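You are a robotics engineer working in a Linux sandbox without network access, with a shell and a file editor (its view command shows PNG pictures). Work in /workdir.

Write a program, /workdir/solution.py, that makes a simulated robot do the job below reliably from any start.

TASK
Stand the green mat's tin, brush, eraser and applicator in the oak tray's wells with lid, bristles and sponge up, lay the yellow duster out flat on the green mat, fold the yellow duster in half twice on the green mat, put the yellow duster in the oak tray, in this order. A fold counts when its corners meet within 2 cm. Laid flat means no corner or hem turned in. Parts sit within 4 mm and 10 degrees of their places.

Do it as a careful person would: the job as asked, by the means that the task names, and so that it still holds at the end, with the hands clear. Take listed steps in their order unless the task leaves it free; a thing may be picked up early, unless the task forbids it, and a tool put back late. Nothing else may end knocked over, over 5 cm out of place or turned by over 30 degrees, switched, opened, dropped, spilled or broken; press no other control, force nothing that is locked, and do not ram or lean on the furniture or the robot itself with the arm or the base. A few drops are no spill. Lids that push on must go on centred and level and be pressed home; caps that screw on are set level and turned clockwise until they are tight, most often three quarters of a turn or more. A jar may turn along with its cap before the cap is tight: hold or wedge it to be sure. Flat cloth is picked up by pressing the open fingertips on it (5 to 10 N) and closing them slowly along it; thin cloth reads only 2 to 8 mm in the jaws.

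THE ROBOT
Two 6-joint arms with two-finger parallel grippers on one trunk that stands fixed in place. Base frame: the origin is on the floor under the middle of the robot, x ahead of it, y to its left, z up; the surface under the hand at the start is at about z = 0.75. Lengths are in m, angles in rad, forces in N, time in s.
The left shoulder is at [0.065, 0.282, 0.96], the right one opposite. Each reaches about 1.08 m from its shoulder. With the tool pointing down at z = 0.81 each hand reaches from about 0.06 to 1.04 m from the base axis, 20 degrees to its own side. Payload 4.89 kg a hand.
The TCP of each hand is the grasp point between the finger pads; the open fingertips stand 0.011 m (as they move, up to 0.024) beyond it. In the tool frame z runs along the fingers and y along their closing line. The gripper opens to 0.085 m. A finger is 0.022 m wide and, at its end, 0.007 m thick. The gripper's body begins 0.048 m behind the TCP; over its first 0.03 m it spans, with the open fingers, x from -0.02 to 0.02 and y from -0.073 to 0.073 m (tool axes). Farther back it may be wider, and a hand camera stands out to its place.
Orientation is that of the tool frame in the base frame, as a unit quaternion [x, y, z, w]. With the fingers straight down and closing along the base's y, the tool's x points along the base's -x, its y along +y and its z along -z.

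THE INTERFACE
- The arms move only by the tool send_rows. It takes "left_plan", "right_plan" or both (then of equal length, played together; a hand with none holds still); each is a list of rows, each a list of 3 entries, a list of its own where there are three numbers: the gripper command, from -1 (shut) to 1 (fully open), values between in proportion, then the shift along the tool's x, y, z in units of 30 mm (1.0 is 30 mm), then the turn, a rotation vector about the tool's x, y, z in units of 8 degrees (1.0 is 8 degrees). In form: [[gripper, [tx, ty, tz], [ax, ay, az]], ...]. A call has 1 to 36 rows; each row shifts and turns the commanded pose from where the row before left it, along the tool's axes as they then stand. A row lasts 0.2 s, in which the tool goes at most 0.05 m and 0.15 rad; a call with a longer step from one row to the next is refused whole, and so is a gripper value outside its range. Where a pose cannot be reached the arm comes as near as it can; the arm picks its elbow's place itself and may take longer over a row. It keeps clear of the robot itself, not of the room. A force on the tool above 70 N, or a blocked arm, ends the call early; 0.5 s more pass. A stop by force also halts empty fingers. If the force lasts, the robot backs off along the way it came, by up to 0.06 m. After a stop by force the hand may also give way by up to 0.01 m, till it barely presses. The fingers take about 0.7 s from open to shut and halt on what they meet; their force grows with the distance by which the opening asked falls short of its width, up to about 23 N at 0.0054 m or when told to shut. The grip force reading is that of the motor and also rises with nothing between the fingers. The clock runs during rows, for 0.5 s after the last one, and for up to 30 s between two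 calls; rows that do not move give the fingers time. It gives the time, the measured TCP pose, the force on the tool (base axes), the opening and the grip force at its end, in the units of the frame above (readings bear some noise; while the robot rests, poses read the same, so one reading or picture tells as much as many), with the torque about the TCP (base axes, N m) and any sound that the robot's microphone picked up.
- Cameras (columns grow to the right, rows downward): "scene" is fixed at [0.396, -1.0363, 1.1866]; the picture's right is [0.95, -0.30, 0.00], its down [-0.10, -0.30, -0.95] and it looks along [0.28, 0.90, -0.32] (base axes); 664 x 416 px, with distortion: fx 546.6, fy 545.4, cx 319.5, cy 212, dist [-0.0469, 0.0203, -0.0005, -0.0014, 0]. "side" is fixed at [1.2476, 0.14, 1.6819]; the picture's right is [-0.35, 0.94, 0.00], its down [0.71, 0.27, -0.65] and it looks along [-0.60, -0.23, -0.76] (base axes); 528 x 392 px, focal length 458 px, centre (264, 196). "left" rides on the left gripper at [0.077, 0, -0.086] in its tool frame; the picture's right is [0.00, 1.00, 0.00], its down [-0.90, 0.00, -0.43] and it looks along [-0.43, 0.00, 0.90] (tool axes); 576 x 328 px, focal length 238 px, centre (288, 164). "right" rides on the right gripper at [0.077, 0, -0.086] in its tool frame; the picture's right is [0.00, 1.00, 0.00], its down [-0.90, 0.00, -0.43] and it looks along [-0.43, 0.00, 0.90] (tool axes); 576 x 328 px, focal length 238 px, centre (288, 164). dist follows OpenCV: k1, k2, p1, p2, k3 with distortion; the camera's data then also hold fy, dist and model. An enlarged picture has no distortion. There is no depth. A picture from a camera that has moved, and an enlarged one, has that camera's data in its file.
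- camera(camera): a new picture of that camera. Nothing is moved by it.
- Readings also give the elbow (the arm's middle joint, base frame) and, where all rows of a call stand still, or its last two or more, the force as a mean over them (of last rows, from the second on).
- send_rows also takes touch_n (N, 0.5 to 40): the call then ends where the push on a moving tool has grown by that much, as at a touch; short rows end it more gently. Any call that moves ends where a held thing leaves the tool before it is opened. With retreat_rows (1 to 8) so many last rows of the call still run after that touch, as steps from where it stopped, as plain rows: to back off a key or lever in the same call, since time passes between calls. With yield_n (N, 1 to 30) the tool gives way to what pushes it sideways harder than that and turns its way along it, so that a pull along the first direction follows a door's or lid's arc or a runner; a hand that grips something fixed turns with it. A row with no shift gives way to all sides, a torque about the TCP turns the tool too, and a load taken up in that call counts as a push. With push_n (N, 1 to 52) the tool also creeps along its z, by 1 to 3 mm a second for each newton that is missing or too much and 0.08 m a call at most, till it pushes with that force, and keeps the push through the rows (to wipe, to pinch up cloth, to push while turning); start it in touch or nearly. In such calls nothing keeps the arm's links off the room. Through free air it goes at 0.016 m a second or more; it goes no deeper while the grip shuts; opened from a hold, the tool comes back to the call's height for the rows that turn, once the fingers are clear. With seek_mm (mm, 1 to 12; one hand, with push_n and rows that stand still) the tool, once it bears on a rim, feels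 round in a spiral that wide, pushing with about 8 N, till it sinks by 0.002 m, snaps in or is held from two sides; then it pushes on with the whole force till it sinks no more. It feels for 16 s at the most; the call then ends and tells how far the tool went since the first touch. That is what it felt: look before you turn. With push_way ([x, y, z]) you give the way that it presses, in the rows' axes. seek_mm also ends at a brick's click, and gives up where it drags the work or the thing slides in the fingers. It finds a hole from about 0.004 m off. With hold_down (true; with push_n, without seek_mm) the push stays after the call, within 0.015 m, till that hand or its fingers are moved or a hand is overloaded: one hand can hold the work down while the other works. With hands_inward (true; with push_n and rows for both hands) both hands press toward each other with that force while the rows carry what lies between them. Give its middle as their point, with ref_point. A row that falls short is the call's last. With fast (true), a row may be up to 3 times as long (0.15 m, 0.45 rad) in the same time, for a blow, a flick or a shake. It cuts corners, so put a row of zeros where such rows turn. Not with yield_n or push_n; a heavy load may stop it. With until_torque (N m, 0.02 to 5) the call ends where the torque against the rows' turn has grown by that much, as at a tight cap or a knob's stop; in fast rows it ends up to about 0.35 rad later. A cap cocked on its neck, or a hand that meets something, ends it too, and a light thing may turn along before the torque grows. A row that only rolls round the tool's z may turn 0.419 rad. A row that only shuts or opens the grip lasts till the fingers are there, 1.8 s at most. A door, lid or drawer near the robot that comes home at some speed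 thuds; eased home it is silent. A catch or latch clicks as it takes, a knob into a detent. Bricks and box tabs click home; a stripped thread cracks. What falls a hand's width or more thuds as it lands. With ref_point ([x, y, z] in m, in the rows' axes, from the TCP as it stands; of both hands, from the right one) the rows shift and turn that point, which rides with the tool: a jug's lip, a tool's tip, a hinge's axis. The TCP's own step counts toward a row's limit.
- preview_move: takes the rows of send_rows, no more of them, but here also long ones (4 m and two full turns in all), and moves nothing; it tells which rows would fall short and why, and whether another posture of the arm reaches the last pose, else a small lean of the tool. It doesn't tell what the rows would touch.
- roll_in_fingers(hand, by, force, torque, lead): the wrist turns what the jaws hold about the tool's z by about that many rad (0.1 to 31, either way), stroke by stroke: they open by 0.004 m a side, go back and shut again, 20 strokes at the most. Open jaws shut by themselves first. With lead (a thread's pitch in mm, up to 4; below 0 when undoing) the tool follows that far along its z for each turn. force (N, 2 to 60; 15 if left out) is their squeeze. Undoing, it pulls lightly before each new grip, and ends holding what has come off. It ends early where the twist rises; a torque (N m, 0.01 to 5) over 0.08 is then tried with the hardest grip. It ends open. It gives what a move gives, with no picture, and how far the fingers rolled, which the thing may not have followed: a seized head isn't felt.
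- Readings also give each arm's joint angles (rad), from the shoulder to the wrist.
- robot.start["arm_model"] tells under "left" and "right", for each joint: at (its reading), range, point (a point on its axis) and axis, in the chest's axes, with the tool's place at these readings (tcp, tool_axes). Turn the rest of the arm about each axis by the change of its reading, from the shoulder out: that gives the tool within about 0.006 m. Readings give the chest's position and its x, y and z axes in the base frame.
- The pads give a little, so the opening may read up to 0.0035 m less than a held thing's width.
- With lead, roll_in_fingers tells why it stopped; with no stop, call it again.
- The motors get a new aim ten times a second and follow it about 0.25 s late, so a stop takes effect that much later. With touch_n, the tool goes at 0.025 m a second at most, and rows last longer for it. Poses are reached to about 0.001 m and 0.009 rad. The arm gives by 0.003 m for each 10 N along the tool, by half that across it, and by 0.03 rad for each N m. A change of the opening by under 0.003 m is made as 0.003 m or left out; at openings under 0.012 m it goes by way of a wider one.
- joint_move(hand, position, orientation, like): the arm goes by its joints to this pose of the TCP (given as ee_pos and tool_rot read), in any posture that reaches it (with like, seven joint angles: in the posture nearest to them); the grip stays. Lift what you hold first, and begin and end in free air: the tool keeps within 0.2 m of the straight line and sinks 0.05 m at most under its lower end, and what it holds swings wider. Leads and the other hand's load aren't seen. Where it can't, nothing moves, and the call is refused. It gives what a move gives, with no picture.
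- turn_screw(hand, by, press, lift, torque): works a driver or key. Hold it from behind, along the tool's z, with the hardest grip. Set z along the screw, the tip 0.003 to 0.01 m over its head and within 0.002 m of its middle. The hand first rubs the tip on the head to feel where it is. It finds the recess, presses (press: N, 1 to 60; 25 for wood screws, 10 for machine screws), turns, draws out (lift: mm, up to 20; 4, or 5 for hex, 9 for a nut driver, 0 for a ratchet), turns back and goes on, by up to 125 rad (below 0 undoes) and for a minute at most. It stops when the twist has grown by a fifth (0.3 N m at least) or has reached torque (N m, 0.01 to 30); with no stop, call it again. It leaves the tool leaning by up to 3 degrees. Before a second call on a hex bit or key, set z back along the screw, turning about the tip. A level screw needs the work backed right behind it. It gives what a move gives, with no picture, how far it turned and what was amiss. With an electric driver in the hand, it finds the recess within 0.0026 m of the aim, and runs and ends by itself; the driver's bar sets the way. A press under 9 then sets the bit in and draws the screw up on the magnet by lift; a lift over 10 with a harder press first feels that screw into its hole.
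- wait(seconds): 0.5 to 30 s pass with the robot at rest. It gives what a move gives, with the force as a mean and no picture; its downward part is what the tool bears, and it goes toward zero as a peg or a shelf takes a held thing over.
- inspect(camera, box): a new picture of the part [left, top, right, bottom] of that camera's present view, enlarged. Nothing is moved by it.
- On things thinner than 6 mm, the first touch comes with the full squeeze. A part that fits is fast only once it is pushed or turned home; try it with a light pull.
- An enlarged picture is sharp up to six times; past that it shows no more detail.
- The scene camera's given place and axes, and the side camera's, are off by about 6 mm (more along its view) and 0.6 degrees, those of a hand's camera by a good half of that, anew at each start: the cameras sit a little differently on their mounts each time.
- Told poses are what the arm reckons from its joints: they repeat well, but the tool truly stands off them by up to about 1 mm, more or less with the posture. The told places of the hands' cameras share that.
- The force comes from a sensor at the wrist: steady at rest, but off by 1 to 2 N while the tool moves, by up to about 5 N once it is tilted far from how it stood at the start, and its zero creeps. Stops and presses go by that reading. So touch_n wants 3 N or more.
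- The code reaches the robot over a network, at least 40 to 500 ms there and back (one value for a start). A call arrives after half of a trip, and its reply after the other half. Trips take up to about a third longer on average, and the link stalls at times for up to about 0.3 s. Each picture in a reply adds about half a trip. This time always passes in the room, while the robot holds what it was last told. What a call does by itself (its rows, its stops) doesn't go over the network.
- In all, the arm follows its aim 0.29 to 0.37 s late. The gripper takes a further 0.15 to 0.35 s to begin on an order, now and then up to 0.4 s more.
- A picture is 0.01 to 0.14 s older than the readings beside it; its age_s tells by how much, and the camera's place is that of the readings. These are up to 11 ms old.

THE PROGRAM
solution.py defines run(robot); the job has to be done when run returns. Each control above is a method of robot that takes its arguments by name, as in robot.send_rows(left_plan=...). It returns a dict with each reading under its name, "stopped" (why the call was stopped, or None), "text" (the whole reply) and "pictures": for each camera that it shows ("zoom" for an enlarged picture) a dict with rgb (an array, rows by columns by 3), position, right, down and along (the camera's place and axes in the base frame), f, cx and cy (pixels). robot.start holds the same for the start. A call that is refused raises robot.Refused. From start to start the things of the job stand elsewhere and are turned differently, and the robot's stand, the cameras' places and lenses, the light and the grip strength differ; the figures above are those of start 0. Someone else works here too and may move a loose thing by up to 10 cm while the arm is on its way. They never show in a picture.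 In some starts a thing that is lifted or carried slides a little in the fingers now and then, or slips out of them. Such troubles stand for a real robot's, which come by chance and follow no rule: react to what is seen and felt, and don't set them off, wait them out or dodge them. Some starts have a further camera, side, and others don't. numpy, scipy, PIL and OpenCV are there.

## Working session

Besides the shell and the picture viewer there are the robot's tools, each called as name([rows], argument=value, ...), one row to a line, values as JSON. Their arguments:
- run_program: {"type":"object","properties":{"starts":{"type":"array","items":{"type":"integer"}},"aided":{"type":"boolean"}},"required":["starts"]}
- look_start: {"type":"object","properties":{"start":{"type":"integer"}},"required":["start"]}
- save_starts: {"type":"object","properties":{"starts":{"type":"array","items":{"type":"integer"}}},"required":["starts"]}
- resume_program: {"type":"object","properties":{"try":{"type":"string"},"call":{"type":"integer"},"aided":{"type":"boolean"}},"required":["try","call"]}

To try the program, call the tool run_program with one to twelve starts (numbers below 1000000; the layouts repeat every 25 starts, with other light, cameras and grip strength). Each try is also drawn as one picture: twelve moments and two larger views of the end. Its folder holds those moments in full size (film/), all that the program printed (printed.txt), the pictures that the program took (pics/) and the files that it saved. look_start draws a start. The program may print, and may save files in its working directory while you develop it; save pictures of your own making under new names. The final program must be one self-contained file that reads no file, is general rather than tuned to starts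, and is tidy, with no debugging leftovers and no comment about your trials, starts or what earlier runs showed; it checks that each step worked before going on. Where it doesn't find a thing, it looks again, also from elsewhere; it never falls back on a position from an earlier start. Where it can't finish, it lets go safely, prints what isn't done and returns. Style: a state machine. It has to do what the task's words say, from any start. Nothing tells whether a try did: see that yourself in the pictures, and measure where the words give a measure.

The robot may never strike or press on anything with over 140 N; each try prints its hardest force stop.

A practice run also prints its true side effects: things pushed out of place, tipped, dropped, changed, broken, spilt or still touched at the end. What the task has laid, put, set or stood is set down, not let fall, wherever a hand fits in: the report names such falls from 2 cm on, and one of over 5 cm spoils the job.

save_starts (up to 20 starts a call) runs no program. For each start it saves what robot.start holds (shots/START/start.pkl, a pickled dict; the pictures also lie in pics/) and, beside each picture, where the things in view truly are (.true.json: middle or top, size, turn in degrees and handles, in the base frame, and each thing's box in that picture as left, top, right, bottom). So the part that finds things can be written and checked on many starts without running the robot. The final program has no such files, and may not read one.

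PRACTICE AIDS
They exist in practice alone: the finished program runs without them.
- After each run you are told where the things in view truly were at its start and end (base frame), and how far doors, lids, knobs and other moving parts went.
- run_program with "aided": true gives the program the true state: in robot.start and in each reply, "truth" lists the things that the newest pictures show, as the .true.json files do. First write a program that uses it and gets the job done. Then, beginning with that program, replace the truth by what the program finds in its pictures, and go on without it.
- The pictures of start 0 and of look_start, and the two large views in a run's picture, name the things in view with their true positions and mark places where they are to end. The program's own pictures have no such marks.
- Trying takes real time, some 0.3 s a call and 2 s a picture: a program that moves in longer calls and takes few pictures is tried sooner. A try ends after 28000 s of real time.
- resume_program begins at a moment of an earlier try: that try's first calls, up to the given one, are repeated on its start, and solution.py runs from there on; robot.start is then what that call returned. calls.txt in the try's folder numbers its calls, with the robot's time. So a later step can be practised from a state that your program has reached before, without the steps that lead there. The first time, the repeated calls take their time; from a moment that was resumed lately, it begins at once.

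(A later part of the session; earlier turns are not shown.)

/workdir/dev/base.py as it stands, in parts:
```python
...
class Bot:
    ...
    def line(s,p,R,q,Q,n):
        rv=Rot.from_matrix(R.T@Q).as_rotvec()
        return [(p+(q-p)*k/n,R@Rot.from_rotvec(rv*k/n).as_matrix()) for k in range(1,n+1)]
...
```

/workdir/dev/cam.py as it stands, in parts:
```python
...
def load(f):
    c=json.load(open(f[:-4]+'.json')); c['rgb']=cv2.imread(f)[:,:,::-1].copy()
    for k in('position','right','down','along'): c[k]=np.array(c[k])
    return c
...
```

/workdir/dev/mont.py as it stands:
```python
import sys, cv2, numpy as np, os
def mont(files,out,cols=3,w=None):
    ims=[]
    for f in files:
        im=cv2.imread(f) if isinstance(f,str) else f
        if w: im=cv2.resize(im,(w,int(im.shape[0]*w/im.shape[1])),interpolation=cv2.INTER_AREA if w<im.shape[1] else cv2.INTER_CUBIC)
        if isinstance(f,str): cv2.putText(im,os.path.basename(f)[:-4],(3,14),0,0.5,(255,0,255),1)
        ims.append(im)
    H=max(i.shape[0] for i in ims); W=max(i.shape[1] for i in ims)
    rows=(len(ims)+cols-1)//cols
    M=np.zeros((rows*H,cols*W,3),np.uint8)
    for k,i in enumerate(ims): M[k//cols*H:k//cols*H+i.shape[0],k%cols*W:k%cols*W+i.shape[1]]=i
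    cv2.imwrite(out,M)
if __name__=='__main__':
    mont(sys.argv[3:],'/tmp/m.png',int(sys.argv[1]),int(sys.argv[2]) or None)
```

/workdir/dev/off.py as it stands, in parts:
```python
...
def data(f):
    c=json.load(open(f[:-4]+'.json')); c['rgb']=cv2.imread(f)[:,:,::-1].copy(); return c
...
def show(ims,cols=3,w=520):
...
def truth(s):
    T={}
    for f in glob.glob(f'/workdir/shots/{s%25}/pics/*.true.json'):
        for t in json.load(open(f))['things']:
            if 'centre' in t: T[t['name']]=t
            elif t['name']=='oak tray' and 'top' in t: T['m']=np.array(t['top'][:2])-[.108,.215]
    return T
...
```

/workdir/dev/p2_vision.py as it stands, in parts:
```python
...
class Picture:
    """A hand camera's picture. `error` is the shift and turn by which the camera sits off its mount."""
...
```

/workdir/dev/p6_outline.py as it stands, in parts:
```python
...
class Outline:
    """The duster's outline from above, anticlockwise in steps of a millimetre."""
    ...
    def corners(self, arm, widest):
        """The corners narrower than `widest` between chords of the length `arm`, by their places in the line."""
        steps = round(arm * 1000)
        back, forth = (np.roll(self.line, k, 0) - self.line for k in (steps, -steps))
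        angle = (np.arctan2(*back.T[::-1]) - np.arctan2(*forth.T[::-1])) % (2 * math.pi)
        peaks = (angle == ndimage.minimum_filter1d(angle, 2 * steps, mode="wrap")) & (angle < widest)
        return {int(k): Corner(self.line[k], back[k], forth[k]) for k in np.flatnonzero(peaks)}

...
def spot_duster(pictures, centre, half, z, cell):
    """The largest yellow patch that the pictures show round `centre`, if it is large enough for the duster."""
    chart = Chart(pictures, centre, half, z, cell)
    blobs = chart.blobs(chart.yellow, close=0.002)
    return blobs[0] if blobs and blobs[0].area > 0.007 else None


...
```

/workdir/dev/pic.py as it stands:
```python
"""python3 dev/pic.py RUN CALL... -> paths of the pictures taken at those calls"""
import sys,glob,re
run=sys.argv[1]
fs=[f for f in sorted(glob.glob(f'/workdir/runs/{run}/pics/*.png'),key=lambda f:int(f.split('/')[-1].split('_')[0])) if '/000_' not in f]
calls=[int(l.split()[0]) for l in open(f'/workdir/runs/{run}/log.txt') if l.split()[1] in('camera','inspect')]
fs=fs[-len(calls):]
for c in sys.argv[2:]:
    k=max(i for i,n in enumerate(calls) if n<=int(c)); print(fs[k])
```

run_program(starts=[0,1,4,6,15,20], aided=true)

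```text
start 0: the program ran to its end; ended at 214 s after 123 calls; force stops 0; side effects: polishing cloth is still touched; picture: runs/038_start0/film.png
truly, at the start (base frame, m): red dubbin tin middle [0.521, 0.118, 0.773], turned 77.0 degrees; goat-hair buffing brush middle [0.54, 0.037, 0.779], turned -4.0 degrees; sponge-tipped applicator middle [0.542, -0.092, 0.794], turned -90.0 degrees; suede eraser middle [0.527, -0.018, 0.781], turned 10.0 degrees; yellow duster middle [0.605, 0.263, 0.768], its own corners [[0.503, 0.282, 0.759], [0.525, 0.203, 0.759], [0.692, 0.275, 0.751], [0.612, 0.379, 0.751]], 28% lying open; green mat top [0.7, -0.31, 0.759], turned 180.0 degrees; oak tray top [0.808, 0.025, 0.765], turned 180.0 degrees; green mat middle [0.7, -0.19, 0.754], turned -90.0 degrees; steel applicator holder middle [0.542, -0.092, 0.766], turned -90.0 degrees; canvas white lid middle [0.8, 0.31, 0.764], turned -105.0 degrees; canvas white tin middle [0.8, 0.31, 0.758], turned -105.0 degrees; oak valet tray middle [0.762, 0.025, 0.774], turned -90.0 degrees; black polish lid middle [0.81, 0.21, 0.764], turned -80.0 degrees; black polish dauber middle [0.812, 0.43, 0.764], turned 10.0 degrees; black polish tin middle [0.81, 0.21, 0.758], turned -80.0 degrees; white-bristled dauber middle [0.813, 0.49, 0.764], turned 5.0 degrees
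truly, at the end (base frame, m): red dubbin tin middle [0.521, 0.118, 0.773], turned 77.0 degrees; goat-hair buffing brush middle [0.54, 0.037, 0.779], turned -4.0 degrees; sponge-tipped applicator middle [0.542, -0.092, 0.794], turned -90.0 degrees; suede eraser middle [0.527, -0.018, 0.781], turned 10.0 degrees; yellow duster middle [0.641, -0.308, 0.764], its own corners [[0.544, -0.178, 0.778], [0.742, -0.267, 0.76], [0.664, -0.511, 0.76], [0.766, -0.273, 0.759]], 45% lying open; green mat top [0.7, -0.31, 0.759], turned 180.0 degrees; oak tray top [0.808, 0.025, 0.765], turned 180.0 degrees; steel applicator holder middle [0.542, -0.092, 0.766], turned -90.0 degrees; green mat middle [0.7, -0.19, 0.754], turned -90.0 degrees; oak valet tray middle [0.762, 0.025, 0.774], turned -90.0 degrees; black-bristled shoe brush middle [0.781, -0.631, 0.768], turned -108.0 degrees; beige rag middle [0.642, -0.669, 0.767], its own corners [[0.653, -0.675, 0.753], [0.725, -0.716, 0.753], [0.574, -0.772, 0.757], [0.57, -0.629, 0.753]], 38% lying open; left black boot middle [0.976, -0.647, 0.835], turned 1.0 degrees

start 1: the program ran to its end; ended at 411 s after 178 calls; force stops 0; side effects: none; picture: runs/038_start1/film.png
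truly, at the start (base frame, m): red dubbin tin middle [0.709, 0.241, 0.773], turned -167.0 degrees; goat-hair buffing brush middle [0.67, 0.138, 0.779], turned -46.0 degrees; sponge-tipped applicator middle [0.692, 0.008, 0.794], turned -90.0 degrees; suede eraser middle [0.641, 0.055, 0.781], turned 1.0 degrees; yellow duster middle [0.73, 0.434, 0.765], its own corners [[0.626, 0.467, 0.751], [0.628, 0.387, 0.76], [0.809, 0.44, 0.751], [0.78, 0.547, 0.753]], 33% lying open; green mat top [0.85, -0.21, 0.759], turned 180.0 degrees; oak tray top [0.958, 0.125, 0.765], turned 180.0 degrees; steel applicator holder middle [0.692, 0.008, 0.766], turned -90.0 degrees; green mat middle [0.85, -0.09, 0.754], turned -90.0 degrees; oak valet tray middle [0.912, 0.125, 0.774], turned -90.0 degrees; black polish lid middle [0.96, 0.31, 0.764], turned -80.0 degrees; canvas white lid middle [0.95, 0.41, 0.764], turned -105.0 degrees; black polish tin middle [0.96, 0.31, 0.758], turned -80.0 degrees; canvas white tin middle [0.95, 0.41, 0.758], turned -105.0 degrees
truly, at the end (base frame, m): red dubbin tin middle [0.709, 0.241, 0.773], turned -167.0 degrees; goat-hair buffing brush middle [0.67, 0.138, 0.779], turned -46.0 degrees; sponge-tipped applicator middle [0.692, 0.008, 0.794], turned -90.0 degrees; suede eraser middle [0.641, 0.055, 0.781], turned 1.0 degrees; yellow duster middle [0.738, -0.258, 0.764], its own corners [[0.808, -0.318, 0.78], [0.807, -0.326, 0.76], [0.79, -0.335, 0.767], [0.806, -0.325, 0.766]], 26% lying open; green mat top [0.85, -0.21, 0.759], turned 180.0 degrees; oak tray top [0.958, 0.125, 0.765], turned 180.0 degrees; green mat middle [0.85, -0.09, 0.754], turned -90.0 degrees; steel applicator holder middle [0.692, 0.008, 0.766], turned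 -90.0 degrees; black-bristled shoe brush middle [0.931, -0.531, 0.768], turned -108.0 degrees; beige rag middle [0.792, -0.569, 0.767], its own corners [[0.803, -0.575, 0.753], [0.875, -0.616, 0.753], [0.724, -0.672, 0.757], [0.72, -0.529, 0.753]], 38% lying open

start 4: the program ran to its end; ended at 146 s after 82 calls; force stops 0; side effects: polishing cloth is still touched; picture: runs/038_start4/film.png
truly, at the start (base frame, m): red dubbin tin middle [0.698, 0.041, 0.773], turned -107.0 degrees; goat-hair buffing brush middle [0.69, -0.063, 0.779], turned -4.0 degrees; sponge-tipped applicator middle [0.692, -0.192, 0.794], turned -90.0 degrees; suede eraser middle [0.657, -0.116, 0.781], turned -102.0 degrees; yellow duster middle [0.744, 0.194, 0.766], its own corners [[0.623, 0.215, 0.757], [0.657, 0.143, 0.761], [0.831, 0.201, 0.751], [0.744, 0.295, 0.751]], 29% lying open; green mat top [0.85, -0.41, 0.759], turned 180.0 degrees; oak tray top [0.958, -0.075, 0.765], turned 180.0 degrees; steel applicator holder middle [0.692, -0.192, 0.766], turned -90.0 degrees; green mat middle [0.85, -0.29, 0.754], turned -90.0 degrees
truly, at the end (base frame, m): red dubbin tin middle [0.698, 0.041, 0.773], turned -107.0 degrees; goat-hair buffing brush middle [0.69, -0.063, 0.779], turned -4.0 degrees; sponge-tipped applicator middle [0.692, -0.192, 0.794], turned -90.0 degrees; suede eraser middle [0.657, -0.116, 0.781], turned -102.0 degrees; yellow duster middle [0.771, -0.406, 0.763], its own corners [[0.645, -0.277, 0.762], [0.912, -0.353, 0.759], [0.803, -0.618, 0.76], [0.863, -0.365, 0.761]], 55% lying open; green mat top [0.85, -0.41, 0.759], turned 180.0 degrees; oak tray top [0.958, -0.075, 0.765], turned 180.0 degrees; green mat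 middle [0.85, -0.29, 0.754], turned -90.0 degrees; steel applicator holder middle [0.692, -0.192, 0.766], turned -90.0 degrees; oak valet tray middle [0.912, -0.075, 0.774], turned -90.0 degrees; black-bristled shoe brush middle [0.931, -0.731, 0.768], turned -108.0 degrees; beige rag middle [0.792, -0.769, 0.767], its own corners [[0.803, -0.775, 0.753], [0.875, -0.816, 0.753], [0.724, -0.872, 0.757], [0.72, -0.729, 0.753]], 38% lying open; left black boot middle [1.126, -0.747, 0.835], turned 1.0 degrees

start 6: the program ran to its end; ended at 337 s after 145 calls; force stops 0; side effects: none; picture: runs/038_start6/film.png
truly, at the start (base frame, m): red dubbin tin middle [0.549, 0.095, 0.773], turned -114.0 degrees; goat-hair buffing brush middle [0.613, -0.021, 0.779], turned 79.0 degrees; sponge-tipped applicator middle [0.592, -0.142, 0.794], turned -90.0 degrees; suede eraser middle [0.598, -0.094, 0.781], turned 3.0 degrees; yellow duster middle [0.633, 0.281, 0.765], its own corners [[0.531, 0.286, 0.751], [0.553, 0.21, 0.761], [0.731, 0.298, 0.751], [0.617, 0.38, 0.751]], 30% lying open; green mat top [0.75, -0.36, 0.759], turned 180.0 degrees; oak tray top [0.858, -0.025, 0.765], turned 180.0 degrees; steel applicator holder middle [0.592, -0.142, 0.766], turned -90.0 degrees; green mat middle [0.75, -0.24, 0.754], turned -90.0 degrees; canvas white lid middle [0.85, 0.26, 0.764], turned -105.0 degrees; black polish lid middle [0.86, 0.16, 0.764], turned -80.0 degrees; canvas white tin middle [0.85, 0.26, 0.758], turned -105.0 degrees; black polish tin middle [0.86, 0.16, 0.758], turned -80.0 degrees; oak valet tray middle [0.812, -0.025, 0.774], turned -90.0 degrees; black polish dauber middle [0.862, 0.38, 0.764], turned 10.0 degrees
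truly, at the end (base frame, m): red dubbin tin middle [0.549, 0.095, 0.773], turned -114.0 degrees; goat-hair buffing brush middle [0.613, -0.021, 0.779], turned 79.0 degrees; sponge-tipped applicator middle [0.591, -0.15, 0.795], turned -91.0 degrees; suede eraser middle [0.598, -0.094, 0.781], turned 3.0 degrees; yellow duster middle [0.63, -0.373, 0.763], its own corners [[0.696, -0.441, 0.761], [0.694, -0.447, 0.764], [0.688, -0.431, 0.768], [0.696, -0.448, 0.76]], 25% lying open; green mat top [0.75, -0.36, 0.759], turned 180.0 degrees; oak tray top [0.858, -0.025, 0.765], turned 180.0 degrees; green mat middle [0.75, -0.24, 0.754], turned -90.0 degrees; steel applicator holder middle [0.59, -0.144, 0.766], turned -91.0 degrees; black-bristled shoe brush middle [0.831, -0.681, 0.768], turned -108.0 degrees; beige rag middle [0.692, -0.719, 0.767], its own corners [[0.703, -0.725, 0.753], [0.775, -0.766, 0.753], [0.624, -0.822, 0.757], [0.62, -0.679, 0.753]], 38% lying open; oak valet tray middle [0.812, -0.025, 0.774], turned -90.0 degrees

start 15: the program ran to its end; ended at 93 s after 48 calls; force stops 0; side effects: none; picture: runs/038_start15/film.png
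truly, at the start (base frame, m): red dubbin tin middle [0.673, 0.205, 0.773], turned -96.0 degrees; goat-hair buffing brush middle [0.69, 0.087, 0.779], turned -4.0 degrees; sponge-tipped applicator middle [0.692, -0.042, 0.794], turned -90.0 degrees; suede eraser middle [0.677, 0.039, 0.781], turned 157.0 degrees; yellow duster middle [0.747, 0.348, 0.768], its own corners [[0.655, 0.389, 0.751], [0.658, 0.305, 0.762], [0.839, 0.332, 0.751], [0.763, 0.443, 0.751]], 27% lying open; green mat top [0.85, -0.26, 0.759], turned 180.0 degrees; oak tray top [0.958, 0.075, 0.765], turned 180.0 degrees; steel applicator holder middle [0.692, -0.042, 0.766], turned -90.0 degrees; black polish dauber middle [0.962, 0.48, 0.764], turned 10.0 degrees; canvas white lid middle [0.95, 0.36, 0.764], turned -105.0 degrees; canvas white tin middle [0.95, 0.36, 0.758], turned -105.0 degrees; white-bristled dauber middle [0.963, 0.54, 0.764], turned 5.0 degrees; black polish lid middle [0.96, 0.26, 0.764], turned -80.0 degrees; black polish tin middle [0.96, 0.26, 0.758], turned -80.0 degrees; green mat middle [0.85, -0.14, 0.754], turned -90.0 degrees
truly, at the end (base frame, m): red dubbin tin middle [0.673, 0.205, 0.773], turned -96.0 degrees; goat-hair buffing brush middle [0.69, 0.087, 0.779], turned -4.0 degrees; sponge-tipped applicator middle [0.692, -0.042, 0.794], turned -90.0 degrees; suede eraser middle [0.677, 0.039, 0.781], turned 157.0 degrees; yellow duster middle [0.747, 0.348, 0.768], its own corners [[0.655, 0.389, 0.751], [0.658, 0.305, 0.762], [0.839, 0.332, 0.751], [0.763, 0.443, 0.751]], 27% lying open; green mat top [0.85, -0.26, 0.759], turned 180.0 degrees; oak tray top [0.958, 0.075, 0.765], turned 180.0 degrees; canvas white lid middle [0.95, 0.36, 0.764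], turned -105.0 degrees; canvas white tin middle [0.95, 0.36, 0.758], turned -105.0 degrees; black polish dauber middle [0.962, 0.48, 0.764], turned 10.0 degrees; black polish lid middle [0.96, 0.26, 0.764], turned -80.0 degrees; black polish tin middle [0.96, 0.26, 0.758], turned -80.0 degrees; white-bristled dauber middle [0.963, 0.54, 0.764], turned 5.0 degrees; oak valet tray middle [0.912, 0.075, 0.774], turned -90.0 degrees; brown polish lid middle [1.05, 0.32, 0.764], turned -60.0 degrees; brown polish tin middle [1.05, 0.32, 0.758], turned -60.0 degrees

start 20: the program ran to its end; ended at 297 s after 142 calls; force stops 0; side effects: none; picture: runs/038_start20/film.png
truly, at the start (base frame, m): red dubbin tin middle [0.654, 0.109, 0.773], turned -142.0 degrees; goat-hair buffing brush middle [0.611, -0.043, 0.779], turned -93.0 degrees; sponge-tipped applicator middle [0.642, -0.142, 0.794], turned -90.0 degrees; suede eraser middle [0.589, -0.167, 0.781], turned -71.0 degrees; yellow duster middle [0.697, 0.272, 0.767], its own corners [[0.594, 0.292, 0.767], [0.609, 0.218, 0.76], [0.791, 0.275, 0.751], [0.755, 0.376, 0.759]], 28% lying open; green mat top [0.8, -0.36, 0.759], turned 180.0 degrees; oak tray top [0.908, -0.025, 0.765], turned 180.0 degrees; green mat middle [0.8, -0.24, 0.754], turned -90.0 degrees; steel applicator holder middle [0.642, -0.142, 0.766], turned -90.0 degrees; canvas white lid middle [0.9, 0.26, 0.764], turned -105.0 degrees; canvas white tin middle [0.9, 0.26, 0.758], turned -105.0 degrees; oak valet tray middle [0.862, -0.025, 0.774], turned -90.0 degrees; black polish dauber middle [0.912, 0.38, 0.764], turned 10.0 degrees; black polish lid middle [0.91, 0.16, 0.764], turned -80.0 degrees; black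 polish tin middle [0.91, 0.16, 0.758], turned -80.0 degrees; white-bristled dauber middle [0.913, 0.44, 0.764], turned 5.0 degrees
truly, at the end (base frame, m): red dubbin tin middle [0.654, 0.109, 0.773], turned -142.0 degrees; goat-hair buffing brush middle [0.611, -0.043, 0.779], turned -93.0 degrees; sponge-tipped applicator middle [0.642, -0.142, 0.794], turned -90.0 degrees; suede eraser middle [0.584, -0.152, 0.781], turned -81.0 degrees; yellow duster middle [0.677, -0.417, 0.765], its own corners [[0.711, -0.485, 0.763], [0.745, -0.485, 0.76], [0.744, -0.498, 0.76], [0.659, -0.388, 0.782]], 27% lying open; green mat top [0.8, -0.36, 0.759], turned 180.0 degrees; oak tray top [0.908, -0.025, 0.765], turned 180.0 degrees; green mat middle [0.8, -0.24, 0.754], turned -90.0 degrees; steel applicator holder middle [0.642, -0.142, 0.766], turned -90.0 degrees; black-bristled shoe brush middle [0.881, -0.681, 0.768], turned -108.0 degrees; beige rag middle [0.742, -0.719, 0.767], its own corners [[0.753, -0.725, 0.753], [0.825, -0.766, 0.753], [0.674, -0.822, 0.757], [0.67, -0.679, 0.753]], 38% lying open; oak valet tray middle [0.862, -0.025, 0.774], turned -90.0 degrees; left black boot middle [1.076, -0.697, 0.835], turned 1.0 degrees
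```

```bash
cd /workdir; for s in 0 1 4 6 15 20; do echo "== $s"; grep -v calibrate runs/038_start$s/notes.txt | cut -c1-210 | sed 's/d01 12 23 30 02 13//'; done
```

```text
== 0
46 t=70 tip left [0.5123 0.2788] 84.04 [0.8966 -0.4428]
47 t=70    TRUTH heap [[503 282 759] [525 203 759] [692 275 751] [612 379 751]] open 0.28 top 0.809  [82 182 131 146 189 196]
51 t=78 pinched [[left 0.0084 7.4 0]]
54 t=89 tip [0.7374 -0.1925 0.9862] [0.7942 -0.3846 0.9538]
56 t=92 tip [0.7368 -0.1995 0.9735] [0.6407 -0.368 1]
58 t=94 tip [0.7346 -0.1965 0.9656] [0.6978 -0.2697 0.9871]
59 t=94    TRUTH hanging [[769 -113 1297] [766 -144 1052] [740 -185 955] [735 -128 1114]] open 0.09 top 1.322  [247 108 169 187 351 71]
61 t=98 length 0.3289
69 t=115 tip [0.7464 -0.1068 0.9589] [0.5851 0.0098 0.9511]
71 t=118 tip [0.7978 -0.1412 0.9804] [0.7103 0.0904 0.9708]
73 t=120 tip [0.7972 -0.1389 0.9888] [0.7849 -0.0622 0.9914]
74 t=120    TRUTH hanging [[801 -146 957] [752 -169 1056] [762 -165 1291] [734 -151 1095]] open 0.11 top 1.329  [113 235 198 153 337 47]
76 t=124 length 0.3036
84 t=142 tip [0.7648 -0.1844 0.9648] [0.7939 -0.3843 0.9538]
86 t=145 tip [0.7582 -0.1505 0.9693] [0.6673 -0.36 0.9788]
88 t=147 tip [0.7582 -0.1506 0.9683] [0.7186 -0.2207 0.9835]
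89 t=147    TRUTH hanging [[783 -136 1268] [761 -172 1111] [759 -153 964] [774 -161 1057]] open 0.11 top 1.324  [163 148 95 213 305 57]
91 t=151 length 0.3217
99 t=168 tip [0.7142 -0.1556 0.9641] [0.5856 0.01 0.9511]
101 t=170 tip [0.7 -0.1409 0.9593] [0.6793 0.0407 0.9752]
103 t=172 tip [0.6995 -0.1405 0.9575] [0.6876 -0.0626 0.9703]
104 t=172    TRUTH hanging [[697 -139 953] [749 -169 1080] [758 -169 1307] [700 -173 1090]] open 0.1 top 1.331  [140 227 225 141 360 50]
106 t=176 length 0.3381
110 t=182    TRUTH stretched [[632 -112 1150] [680 -278 983] [769 -467 1158] [689 -306 970]] open 0.18 top 1.186  [240 273 260 271 381 32]
118 t=200    TRUTH laid [[537 -154 772] [748 -251 761] [664 -511 760] [765 -274 760]] open 0.46 top 0.806  [232 273 258 258 379 29]
118 t=200 hems [[0.08709 0.9 [0.6565 -0.5131] [0.763 -0.2787]] [0.0563 0 [0.763 -0.2787] [0.5207 -0.1535]]]
118 t=200 lay False [-0.065 -0.06] -0.4494 0.1373
122 t=214 pinched [[left 0.0044 6.4 0] [right 0 6.9 0]]
122 t=214 SETBACK the duster is not in the fingers
123 t=214    TRUTH end [[544 -178 778] [742 -267 760] [664 -511 759] [766 -273 759]] open 0.45 top 0.789  [218 256 259 242 354 25]
== 1
50 t=96 tip left [0.6244 0.4541] 87.34 [0.9985 0.05546]
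51 t=96    TRUTH heap [[626 467 751] [628 387 760] [809 440 751] [780 547 753]] open 0.33 top 0.811  [81 189 111 174 185 221]
55 t=110 pinched [[left 0.0023 5.5 0]]
58 t=122 tip [0.7285 -0.07006 0.9906] [0.5547 -0.1748 0.9552]
60 t=125 tip [0.765 -0.05075 1.001] [0.6514 -0.2543 1.006]
62 t=128 tip [0.766 -0.05015 1.001] [0.7342 -0.1239 1.016]
63 t=128    TRUTH hanging [[768 -43 1281] [760 -33 1126] [766 -49 997] [798 -58 1139]] open 0.08 top 1.326  [156 130 146 146 284 47]
65 t=134 length 0.2893
73 t=154 tip [0.7603 0.01888 0.9583] [0.5679 0.0882 0.9527]
75 t=157 tip [0.7466 0.02579 0.9463] [0.7043 0.2109 0.9702]
77 t=160 tip [0.7464 0.02554 0.9404] [0.7226 0.1022 0.9583]
78 t=160    TRUTH hanging [[748 11 934] [802 -79 1073] [762 -62 1289] [779 -54 1033]] open 0.1 top 1.313  [174 220 257 122 363 52]
80 t=166 length 0.359
84 t=173    TRUTH stretched [[766 1 1151] [838 -188 990] [924 -372 1138] [858 -177 952]] open 0.18 top 1.176  [259 251 277 282 405 44]
95 t=200    TRUTH laid [[657 -52 760] [878 -177 760] [809 -420 766] [907 -161 761]] open 0.55 top 0.783  [254 253 277 273 398 33]
95 t=200 hems [[0.04088 0.9 [0.8088 -0.4221] [0.9081 -0.1623]] [0.0352 0 [0.9081 -0.1623] [0.6458 -0.0489]]]
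95 t=200 lay False [-0.1327 -0.085] 5.318 0.1731
99 t=217 pinched [[left 0.0023 6.8 0] [right 0.0023 6.9 0]]
102 t=225    TRUTH hang [[899 -37 1046] [888 -17 826] [946 -297 780] [923 -307 1047]] open 0.13 top 1.066  [221 290 268 271 375 366]
108 t=242 flat box [0.7288 -0.1918] 5.565 [255.7 260.6] corners [[21.22 -0.07649] [11.01 -6.462] [-40.43 21.33] [-15.88 14.03]] fill 1.039
109 t=242    TRUTH flat [[581 -61 705] [799 -32 763] [881 -302 761] [589 -340 756]] open 0.84 top 0.783  [227 282 295 284 389 373]
113 t=247    TRUTH laid [[581 -61 705] [799 -32 763] [881 -302 761] [589 -340 756]] open 0.84 top 0.783  [227 282 295 284 389 373]
113 t=247 hems [[0.01342 0.15 [0.5938 -0.3358] [0.8796 -0.3014]] [0.0393 0 [0.8796 -0.3014] [0.7978 -0.03164]] [0.04584 0 [0.6036 -0.05927] [0.5938 -0.3358]]]
113 t=247 lay False [-0.1327 -0.085] 5.318 0.1731
117 t=266 pinched [[left 0.0029 7.5 0.15] [right 0.0023 7 0]]
120 t=275    TRUTH hang [[916 -11 792] [933 -283 779] [924 -300 1045] [889 -23 1032]] open 0.09 top 1.058  [273 267 280 242 384 365]
126 t=292 flat box [0.7347 -0.1696] 8.129 [259.6 290.4] corners [[16.15 -4.943] [-3.362 -3.625] [-2.953 2.396] [-23.41 -1.317]] fill 1.015
127 t=292    TRUTH flat [[837 -13 776] [879 -293 763] [604 -331 737] [604 -50 704]] open 0.91 top 0.776  [283 279 283 247 396 372]
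131 t=297    TRUTH laid [[837 -13 776] [879 -293 763] [604 -331 737] [604 -50 704]] open 0.91 top 0.776  [283 279 283 247 396 372]
131 t=297 hems [[0.03692 0.18 [0.6103 -0.3279] [0.8794 -0.2924]] [0.0195 0 [0.8794 -0.2924] [0.8389 -0.005412]] [0.02161 0 [0.6108 -0.04082] [0.6103 -0.3279]]]
131 t=297 lay True [-0.045 -0.085] 0.3183 0.5
135 t=314 pinched [[left 0.0023 7.8 0] [right 0.0023 7.8 0]]
138 t=321    TRUTH hang [[988 -39 1052] [1006 -311 1039] [998 -326 783] [1001 -36 781]] open 0.07 top 1.059  [273 257 290 271 393 377]
147 t=343 flat box [0.8165 -0.1783] 0.1093 [286.8 295.7] corners [[-3.73 -8.726] [-4.843 -3.597] [-5.483 -2.024] [5.188 -0.6625]] fill 0.9972
148 t=343    TRUTH flat [[666 -36 772] [679 -318 777] [954 -322 765] [947 -36 777]] open 0.96 top 0.777  [282 275 286 281 406 389]
152 t=360 pinched [[left 0.0032 7.8 0] [right 0.0041 7 0]]
155 t=365    TRUTH hang [[861 -35 786] [849 -322 795] [875 -335 805] [880 -42 792]] open 0.1 top 0.933  [287 31 293 21 301 282]
161 t=380 strip box [0.7384 -0.1842] 1.434 [146.7 302.5] corners [[5.701 -4.268] [-9.706 -9.444] [-3.801 -1.454] [2.36 -3.378]] fill 0.999
162 t=380    TRUTH strip [[804 -34 766] [806 -326 760] [788 -336 768] [797 -45 778]] open 0.51 top 0.778  [292 22 291 18 302 282]
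168 t=394 edge right 0.0043 [0.7353 -0.0722 0.7866]
177 t=410 stack box [0.7388 -0.2593] -0.4119 [151.8 151.4] corners [[-1.332 -2.92] [-4.281 -11.54] [0.7144 -2.072] [-0.4619 -5.333]] fill 0.9952
178 t=410    TRUTH stack [[808 -318 780] [807 -326 760] [790 -335 767] [806 -325 766]] open 0.26 top 0.782  [22 20 19 16 28 6]
== 4
47 t=73 tip left [0.6305 0.2087] 36.89 [0.854 -0.5203]
48 t=73    TRUTH heap [[623 215 757] [657 143 761] [831 201 751] [744 295 751]] open 0.29 top 0.806  [80 184 128 145 209 175]
52 t=85 pinched [[left 0.0032 6.6 0]]
55 t=97 tip [0.7392 -0.2937 0.949] [0.7624 -0.4927 0.9546]
57 t=99 tip [0.7302 -0.2231 0.956] [0.62 -0.4539 0.9646]
59 t=102 tip [0.7302 -0.2241 0.9562] [0.6833 -0.2868 0.9714]
60 t=102    TRUTH hanging [[771 -233 1287] [765 -275 1046] [730 -221 951] [797 -269 1105]] open 0.09 top 1.31  [245 115 175 187 339 67]
62 t=106 length 0.3365
66 t=112    TRUTH stretched [[771 -207 1131] [838 -381 949] [917 -569 1146] [848 -368 1006]] open 0.13 top 1.176  [261 284 254 218 391 59]
77 t=135    TRUTH laid [[652 -262 767] [912 -350 761] [802 -619 760] [863 -365 761]] open 0.56 top 0.791  [275 291 261 235 387 51]
77 t=135 hems [[0.01588 0.9 [0.7971 -0.6217] [0.9119 -0.3526]] [0.06123 0.12 [0.9119 -0.3526] [0.6527 -0.2636]]]
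77 t=135 lay False [-0.08727 -0.115] 35 0.4706
81 t=146 pinched [[left 0.004 8.9 0.12] [right 0 7.8 0]]
81 t=146 SETBACK the duster is not in the fingers
82 t=146    TRUTH end [[645 -277 762] [912 -353 759] [803 -618 760] [863 -365 761]] open 0.55 top 0.782  [278 287 260 235 376 50]
== 6
49 t=94 tip left [0.5564 0.2183] 71.9 [0.6713 0.7412]
50 t=94    TRUTH heap [[531 286 751] [553 210 761] [731 298 751] [617 380 751]] open 0.3 top 0.801  [80 199 140 127 200 182]
54 t=111 pinched [[left 0.0024 7 0]]
58 t=126 tip [0.7037 -0.2464 0.9573] [0.7822 -0.4335 0.9547]
60 t=129 tip [0.7061 -0.2532 0.9572] [0.5982 -0.4155 0.972]
62 t=132 tip [0.7072 -0.2565 0.9558] [0.6648 -0.3204 0.9717]
63 t=132    TRUTH hanging [[735 -224 1057] [773 -172 1279] [769 -197 1072] [703 -264 952]] open 0.16 top 1.305  [231 209 152 117 46 347]
65 t=142 length 0.3436
69 t=149    TRUTH stretched [[740 -349 978] [664 -149 1130] [744 -331 992] [817 -518 1174]] open 0.2 top 1.186  [262 242 271 270 23 402]
77 t=170    TRUTH laid [[796 -322 760] [539 -202 760] [773 -308 760] [680 -565 774]] open 0.5 top 0.786  [284 257 274 270 27 390]
77 t=170 hems [[0.04016 0.9 [0.6746 -0.5698] [0.7977 -0.3207]] [0.03746 0 [0.7977 -0.3207] [0.5333 -0.2112]]]
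77 t=170 lay False [-0.125 -0.06] 0 0.2
81 t=184 pinched [[left 0.002 5.6 0] [right 0.0024 5.6 0]]
84 t=192    TRUTH hang [[807 -439 1053] [821 -154 1037] [844 -175 818] [839 -429 807]] open 0.15 top 1.066  [286 221 254 248 355 359]
90 t=209 flat box [0.6169 -0.2915] 3.435 [222.5 291.9] corners [[5.475 -8.77] [1.47 -0.6599] [-8.076 1.423] [-10.54 -8.133]] fill 0.9968
91 t=209    TRUTH flat [[489 -441 707] [497 -160 671] [712 -137 760] [739 -432 760]] open 0.78 top 0.779  [283 234 296 256 381 375]
95 t=213    TRUTH laid [[489 -441 707] [497 -160 671] [712 -137 760] [739 -432 760]] open 0.78 top 0.779  [283 234 296 256 381 375]
95 t=213 hems [[0.01124 0 [0.7386 -0.4291] [0.7112 -0.1385]] [0.03326 0 [0.5083 -0.1598] [0.5084 -0.4352]]]
95 t=213 lay True [-0.045 -0.06] 0 0.4118
99 t=231 pinched [[left 0.0024 7.8 0] [right 0.002 6.7 0]]
102 t=239    TRUTH hang [[870 -436 790] [879 -148 778] [887 -149 1046] [887 -446 1048]] open 0.07 top 1.061  [288 268 297 259 385 402]
117 t=270 flat box [0.7001 -0.2953] 0.4606 [297.8 295.4] corners [[-9.953 1.647] [-7.279 -3.918] [-2.449 0.02328] [-14.7 -4.029]] fill 0.9946
118 t=270    TRUTH flat [[846 -439 760] [847 -145 760] [562 -161 792] [563 -446 774]] open 1 top 0.792  [294 287 286 283 399 414]
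122 t=288 pinched [[left 0.008 7.3 0] [right 0.0024 6.7 0]]
125 t=293    TRUTH hang [[751 -447 797] [761 -155 777] [746 -157 781] [743 -452 800]] open 0.09 top 0.935  [293 16 296 10 290 298]
131 t=310 strip box [0.6238 -0.2972] 0.5266 [147.4 298.8] corners [[1.955 -2.989] [-4.566 0.09785] [-8.327 -1.497] [1.433 -0.9982]] fill 0.9993
132 t=310    TRUTH strip [[695 -443 761] [689 -148 760] [689 -149 760] [695 -448 760]] open 0.49 top 0.783  [295 1 299 5 294 300]
138 t=324 edge right 0.0024 [0.6232 -0.1873 0.7865]
144 t=336 stack box [0.6254 -0.3729] -0.3767 [150.1 148.6] corners [[-0.1288 -1.946] [-5.402 -0.9242] [1.489 2.553] [-0.5244 -3.157]] fill 1.003
145 t=336    TRUTH stack [[696 -441 761] [694 -447 764] [688 -431 768] [696 -448 760]] open 0.25 top 0.779  [7 18 20 7 15 5]
== 15
47 t=92 SETBACK the duster has been moved
48 t=92    TRUTH end [[655 389 751] [658 305 762] [839 332 751] [763 443 751]] open 0.27 top 0.811  [85 183 135 121 193 174]
== 20
47 t=79 tip left [0.5913 0.2878] 52.29 [0.3819 -0.9242]
48 t=79    TRUTH heap [[594 292 767] [609 218 760] [791 275 751] [755 376 759]] open 0.28 top 0.807  [76 191 108 182 198 215]
52 t=92 pinched [[left 0.0035 7.4 0]]
55 t=104 tip [0.7902 -0.2244 0.9213] [0.7814 -0.4328 0.9556]
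57 t=107 tip [0.7877 -0.1839 0.9226] [0.6837 -0.3938 0.9369]
59 t=110 tip [0.7876 -0.1831 0.923] [0.7457 -0.2516 0.9379]
60 t=110    TRUTH hanging [[765 -182 1293] [753 -246 1028] [787 -183 916] [818 -213 1048]] open 0.09 top 1.296  [273 133 139 253 378 76]
62 t=118 length 0.3683
66 t=125    TRUTH stretched [[719 -144 1141] [788 -351 973] [868 -526 1151] [779 -332 1009]] open 0.15 top 1.172  [275 262 256 237 410 42]
77 t=150    TRUTH laid [[629 -195 766] [842 -324 760] [753 -567 760] [795 -323 760]] open 0.43 top 0.784  [249 259 248 210 392 47]
77 t=150 hems [[0.07135 0.9 [0.7529 -0.5633] [0.8385 -0.3235]] [0.06003 0 [0.8385 -0.3235] [0.6133 -0.1949]]]
77 t=150 lay False [-0.08727 -0.12] 34.65 0.2647
81 t=166 pinched [[left 0.0035 7.5 0] [right 0.002 7.1 0]]
84 t=173    TRUTH hang [[809 -158 1023] [939 -359 1048] [912 -360 781] [805 -105 863]] open 0.14 top 1.072  [241 268 288 169 332 342]
93 t=193 flat box [0.6983 -0.3677] 42.72 [240.8 253.7] corners [[17.26 -16.88] [17.52 8.148] [-34.89 19.52] [-21.35 30.68]] fill 1.055
94 t=193    TRUTH flat [[515 -319 760] [674 -540 775] [895 -373 760] [661 -202 763]] open 0.75 top 0.778  [273 277 290 187 384 338]
101 t=201    TRUTH laid [[515 -319 760] [674 -540 775] [895 -373 760] [661 -202 763]] open 0.75 top 0.778  [273 277 290 187 384 338]
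101 t=201 hems [[0.02688 0.9 [0.6725 -0.5419] [0.8909 -0.3716]] [0.02071 0 [0.8909 -0.3716] [0.6586 -0.2025]] [0.06251 0 [0.5291 -0.3159] [0.6725 -0.5419]]]
101 t=201 lay True [-0.02171 -0.085] 9.648 0.6458
105 t=217 pinched [[left 0.0024 6.8 0] [right 0.0029 7.5 0]]
108 t=225    TRUTH hang [[960 -150 790] [976 -429 804] [983 -433 1048] [930 -157 1055]] open 0.09 top 1.059  [280 244 281 267 384 373]
114 t=241 flat box [0.7669 -0.3216] 6.837 [292.1 289.0] corners [[-2.26 4.669] [-6.377 -1.443] [-5.536 4.708] [-7.372 -6.662]] fill 0.9986
115 t=241    TRUTH flat [[888 -162 778] [926 -449 760] [644 -486 774] [608 -210 763]] open 0.95 top 0.778  [290 285 279 284 406 398]
119 t=257 pinched [[left 0.002 6.8 0.12] [right 0.0035 6.4 0]]
122 t=262    TRUTH hang [[837 -202 797] [803 -490 795] [800 -499 793] [804 -211 790]] open 0.11 top 0.936  [290 10 288 35 299 279]
128 t=276 strip box [0.6761 -0.3459] -0.2257 [148.0 297.3] corners [[2.334 -4.962] [-8.175 1.315] [-10.29 4.034] [0.8824 -4.867]] fill 0.9958
129 t=276    TRUTH strip [[741 -201 782] [744 -492 761] [744 -497 760] [739 -211 769]] open 0.51 top 0.782  [292 5 286 17 297 281]
135 t=286 edge right 0.0024 [0.675 -0.2365 0.7871]
141 t=297 stack box [0.6762 -0.4187] -1.713 [148.5 150.4] corners [[-0.3742 -2.551] [-6.566 0.03603] [1.742 4.447] [-1.46 -6.91]] fill 1.001
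142 t=297    TRUTH stack [[711 -485 763] [745 -485 760] [744 -498 760] [659 -388 782]] open 0.27 top 0.786  [34 13 141 112 36 131]
```

```bash
cd /workdir
P="python3 dev/pic.py"; python3 dev/mont.py 4 400 $($P 038_start0 43 46 118) $($P 038_start1 50) $($P 038_start4 47 77) $($P 038_start15 44 47) $($P 038_start20 47 77 93 114) $($P 038_start6 77 90 117 131)
```

```text
(no output)
```

View /tmp/m.png

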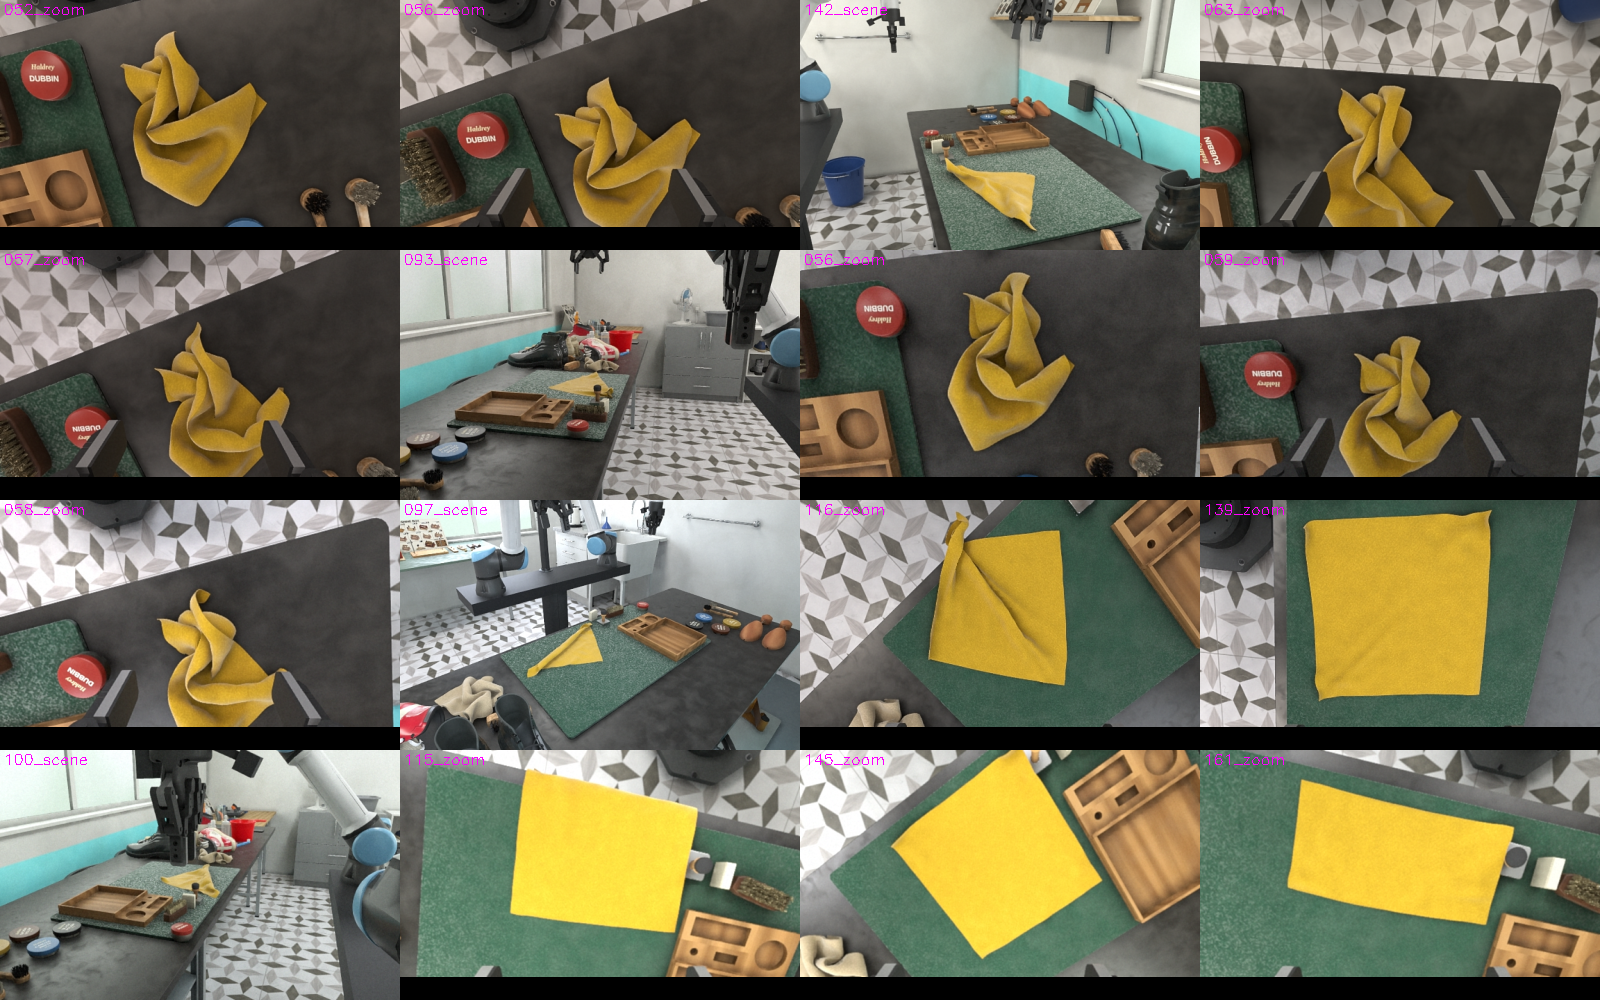

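```bash
cd /workdir/dev; cat > offc.py <<'E'
from off import *
from p8_duster import *
import pickle,subprocess
def state(run): return pickle.load(open(f'/workdir/runs/{run}/state.pkl','rb'))
def picat(run,call,hand=None,st=None):
    L=[l.split() for l in open(f'/workdir/runs/{run}/log.txt') if l.split()[1] in('camera','inspect')]
    fs=sorted([f for f in glob.glob(f'/workdir/runs/{run}/pics/*.png') if '/000_' not in f],key=lambda f:int(f.split('/')[-1].split('_')[0]))[-len(L):]
    k=max(i for i,l in enumerate(L) if int(l[0])<=call and 'scene' not in l[3])
    h='left' if 'left' in L[k][3] else 'right'; s=state(st or run)
    return Picture(data(fs[k]),s[0][h],s[1][h])
def draw(o,marks=(),txt=''):
    ch=o.blob.chart; im=np.ascontiguousarray(np.clip(ch.rgb,0,255).astype(np.uint8))
    ix=lambda p:tuple(int(round(v)) for v in ((np.array(p)-ch.origin)/ch.cell)[::-1])
    for p in o.line[::2]: im[ix(p)[::-1]]=(255,0,0)
    for p,t in marks: cv2.circle(im,ix(p),3,(0,255,255),1); cv2.putText(im,t,ix(p),0,0.4,(255,255,255))
    cv2.putText(im,txt,(3,15),0,0.5,(255,0,255),1)
    return im
E
python3 - <<'E'
from offc import *
ims=[]
for s,c in ((0,43),(0,46),(1,46),(1,50),(4,44),(4,47),(15,44),(15,47),(20,44),(20,47),(6,46),(6,49)):
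    p=picat(f'038_start{s}',c); t=truth(s) if 0 else None
    import off; T=off.truth(s)['yellow duster']
    o=Outline(spot_duster([p],T['centre'],0.15,0.76,0.001))
    a={k:c for k,c in o.corners(0.012,2.0).items()}
    ims.append(draw(o,[(c.point,'%d'%math.degrees(c.angle)) for c in a.values()],f'{s} {c}'))
show(ims,4,390)
E
```

```text
(no output)
```

View /tmp/m.png

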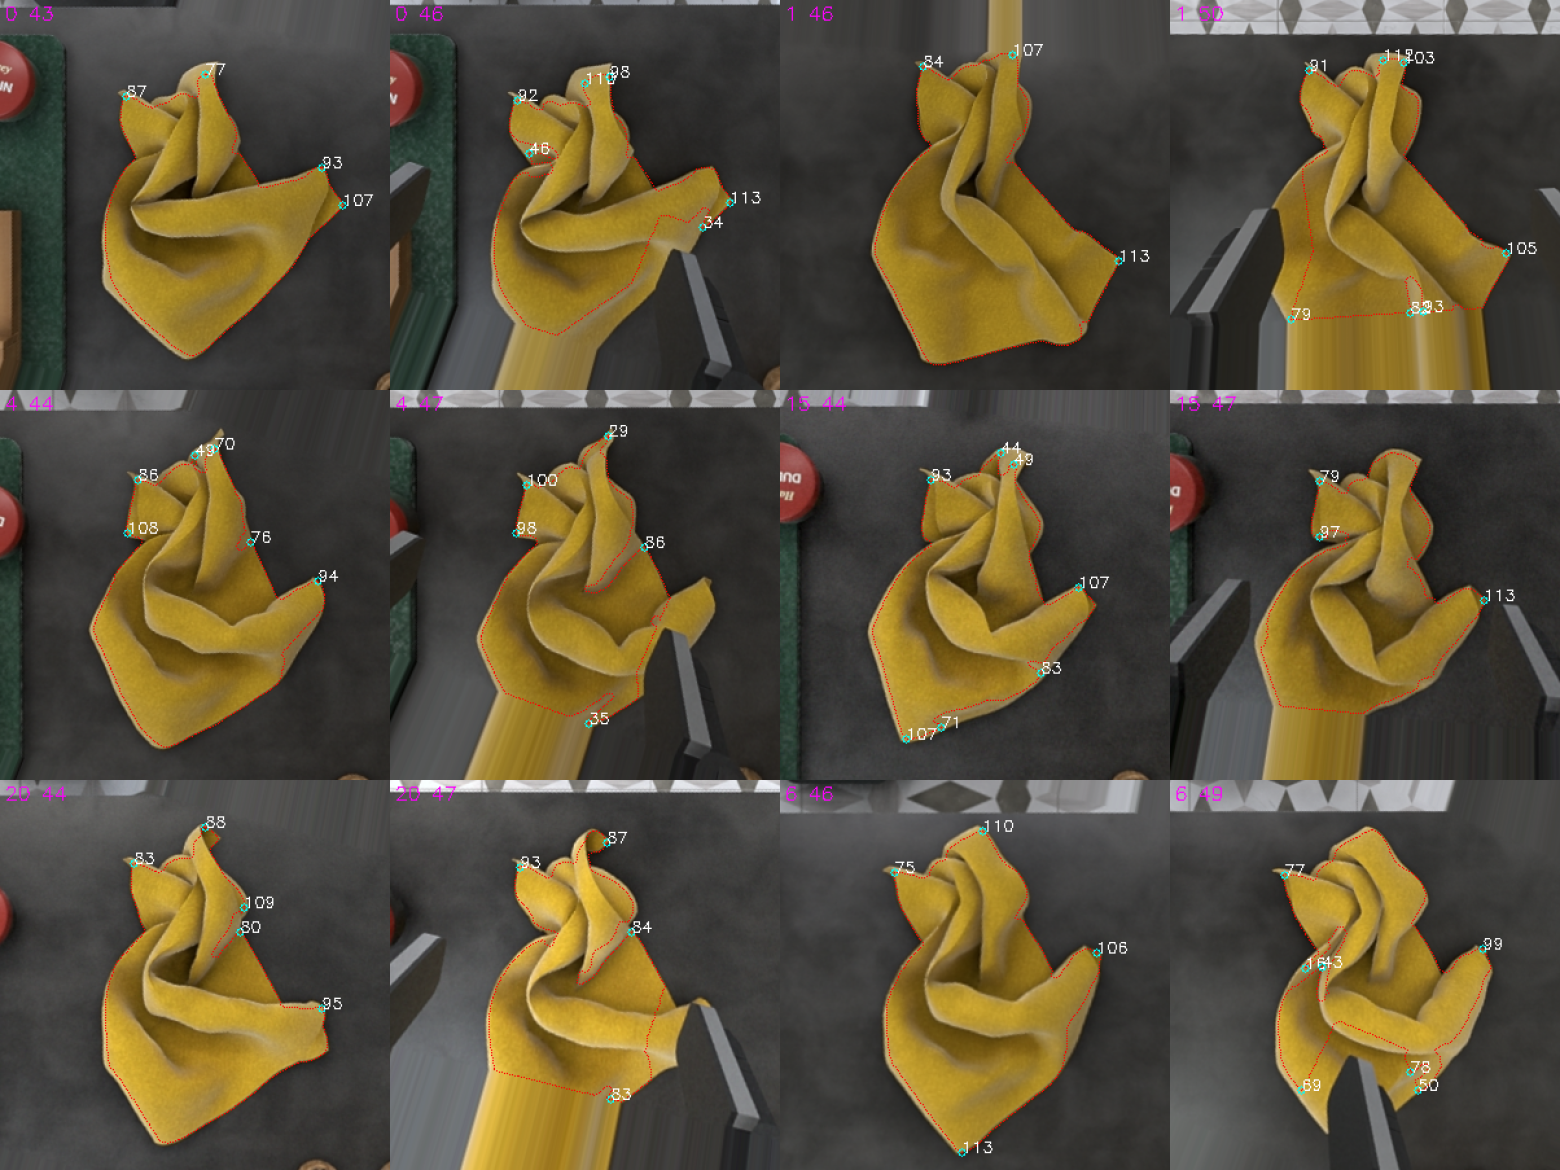

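```bash
cd /workdir/dev; python3 - <<'E'
from offc import *
ims=[]
for s in (0,6,1,20):
    st=state(f'038_start{s}'); im=st[5].copy(); im[st[6]==0]*=[1,0.3,1]; ims.append(im)
for s,c in ((0,117),(4,76),(1,94),(6,76),(20,76),(20,113),(1,146),(6,116)):
    p=picat(f'038_start{s}',c); m=state(f'038_start{s}')[3][0]
    o=Outline(spot_duster([p],m+(-.05,-.12),0.24,0.761,0.001))
    ims.append(draw(o,[(c.point,'%d'%math.degrees(c.angle)) for c in o.corners(0.03,2.3).values()],f'{s} {c}'))
show(ims,4,390)
E
```

```text
(no output)
```

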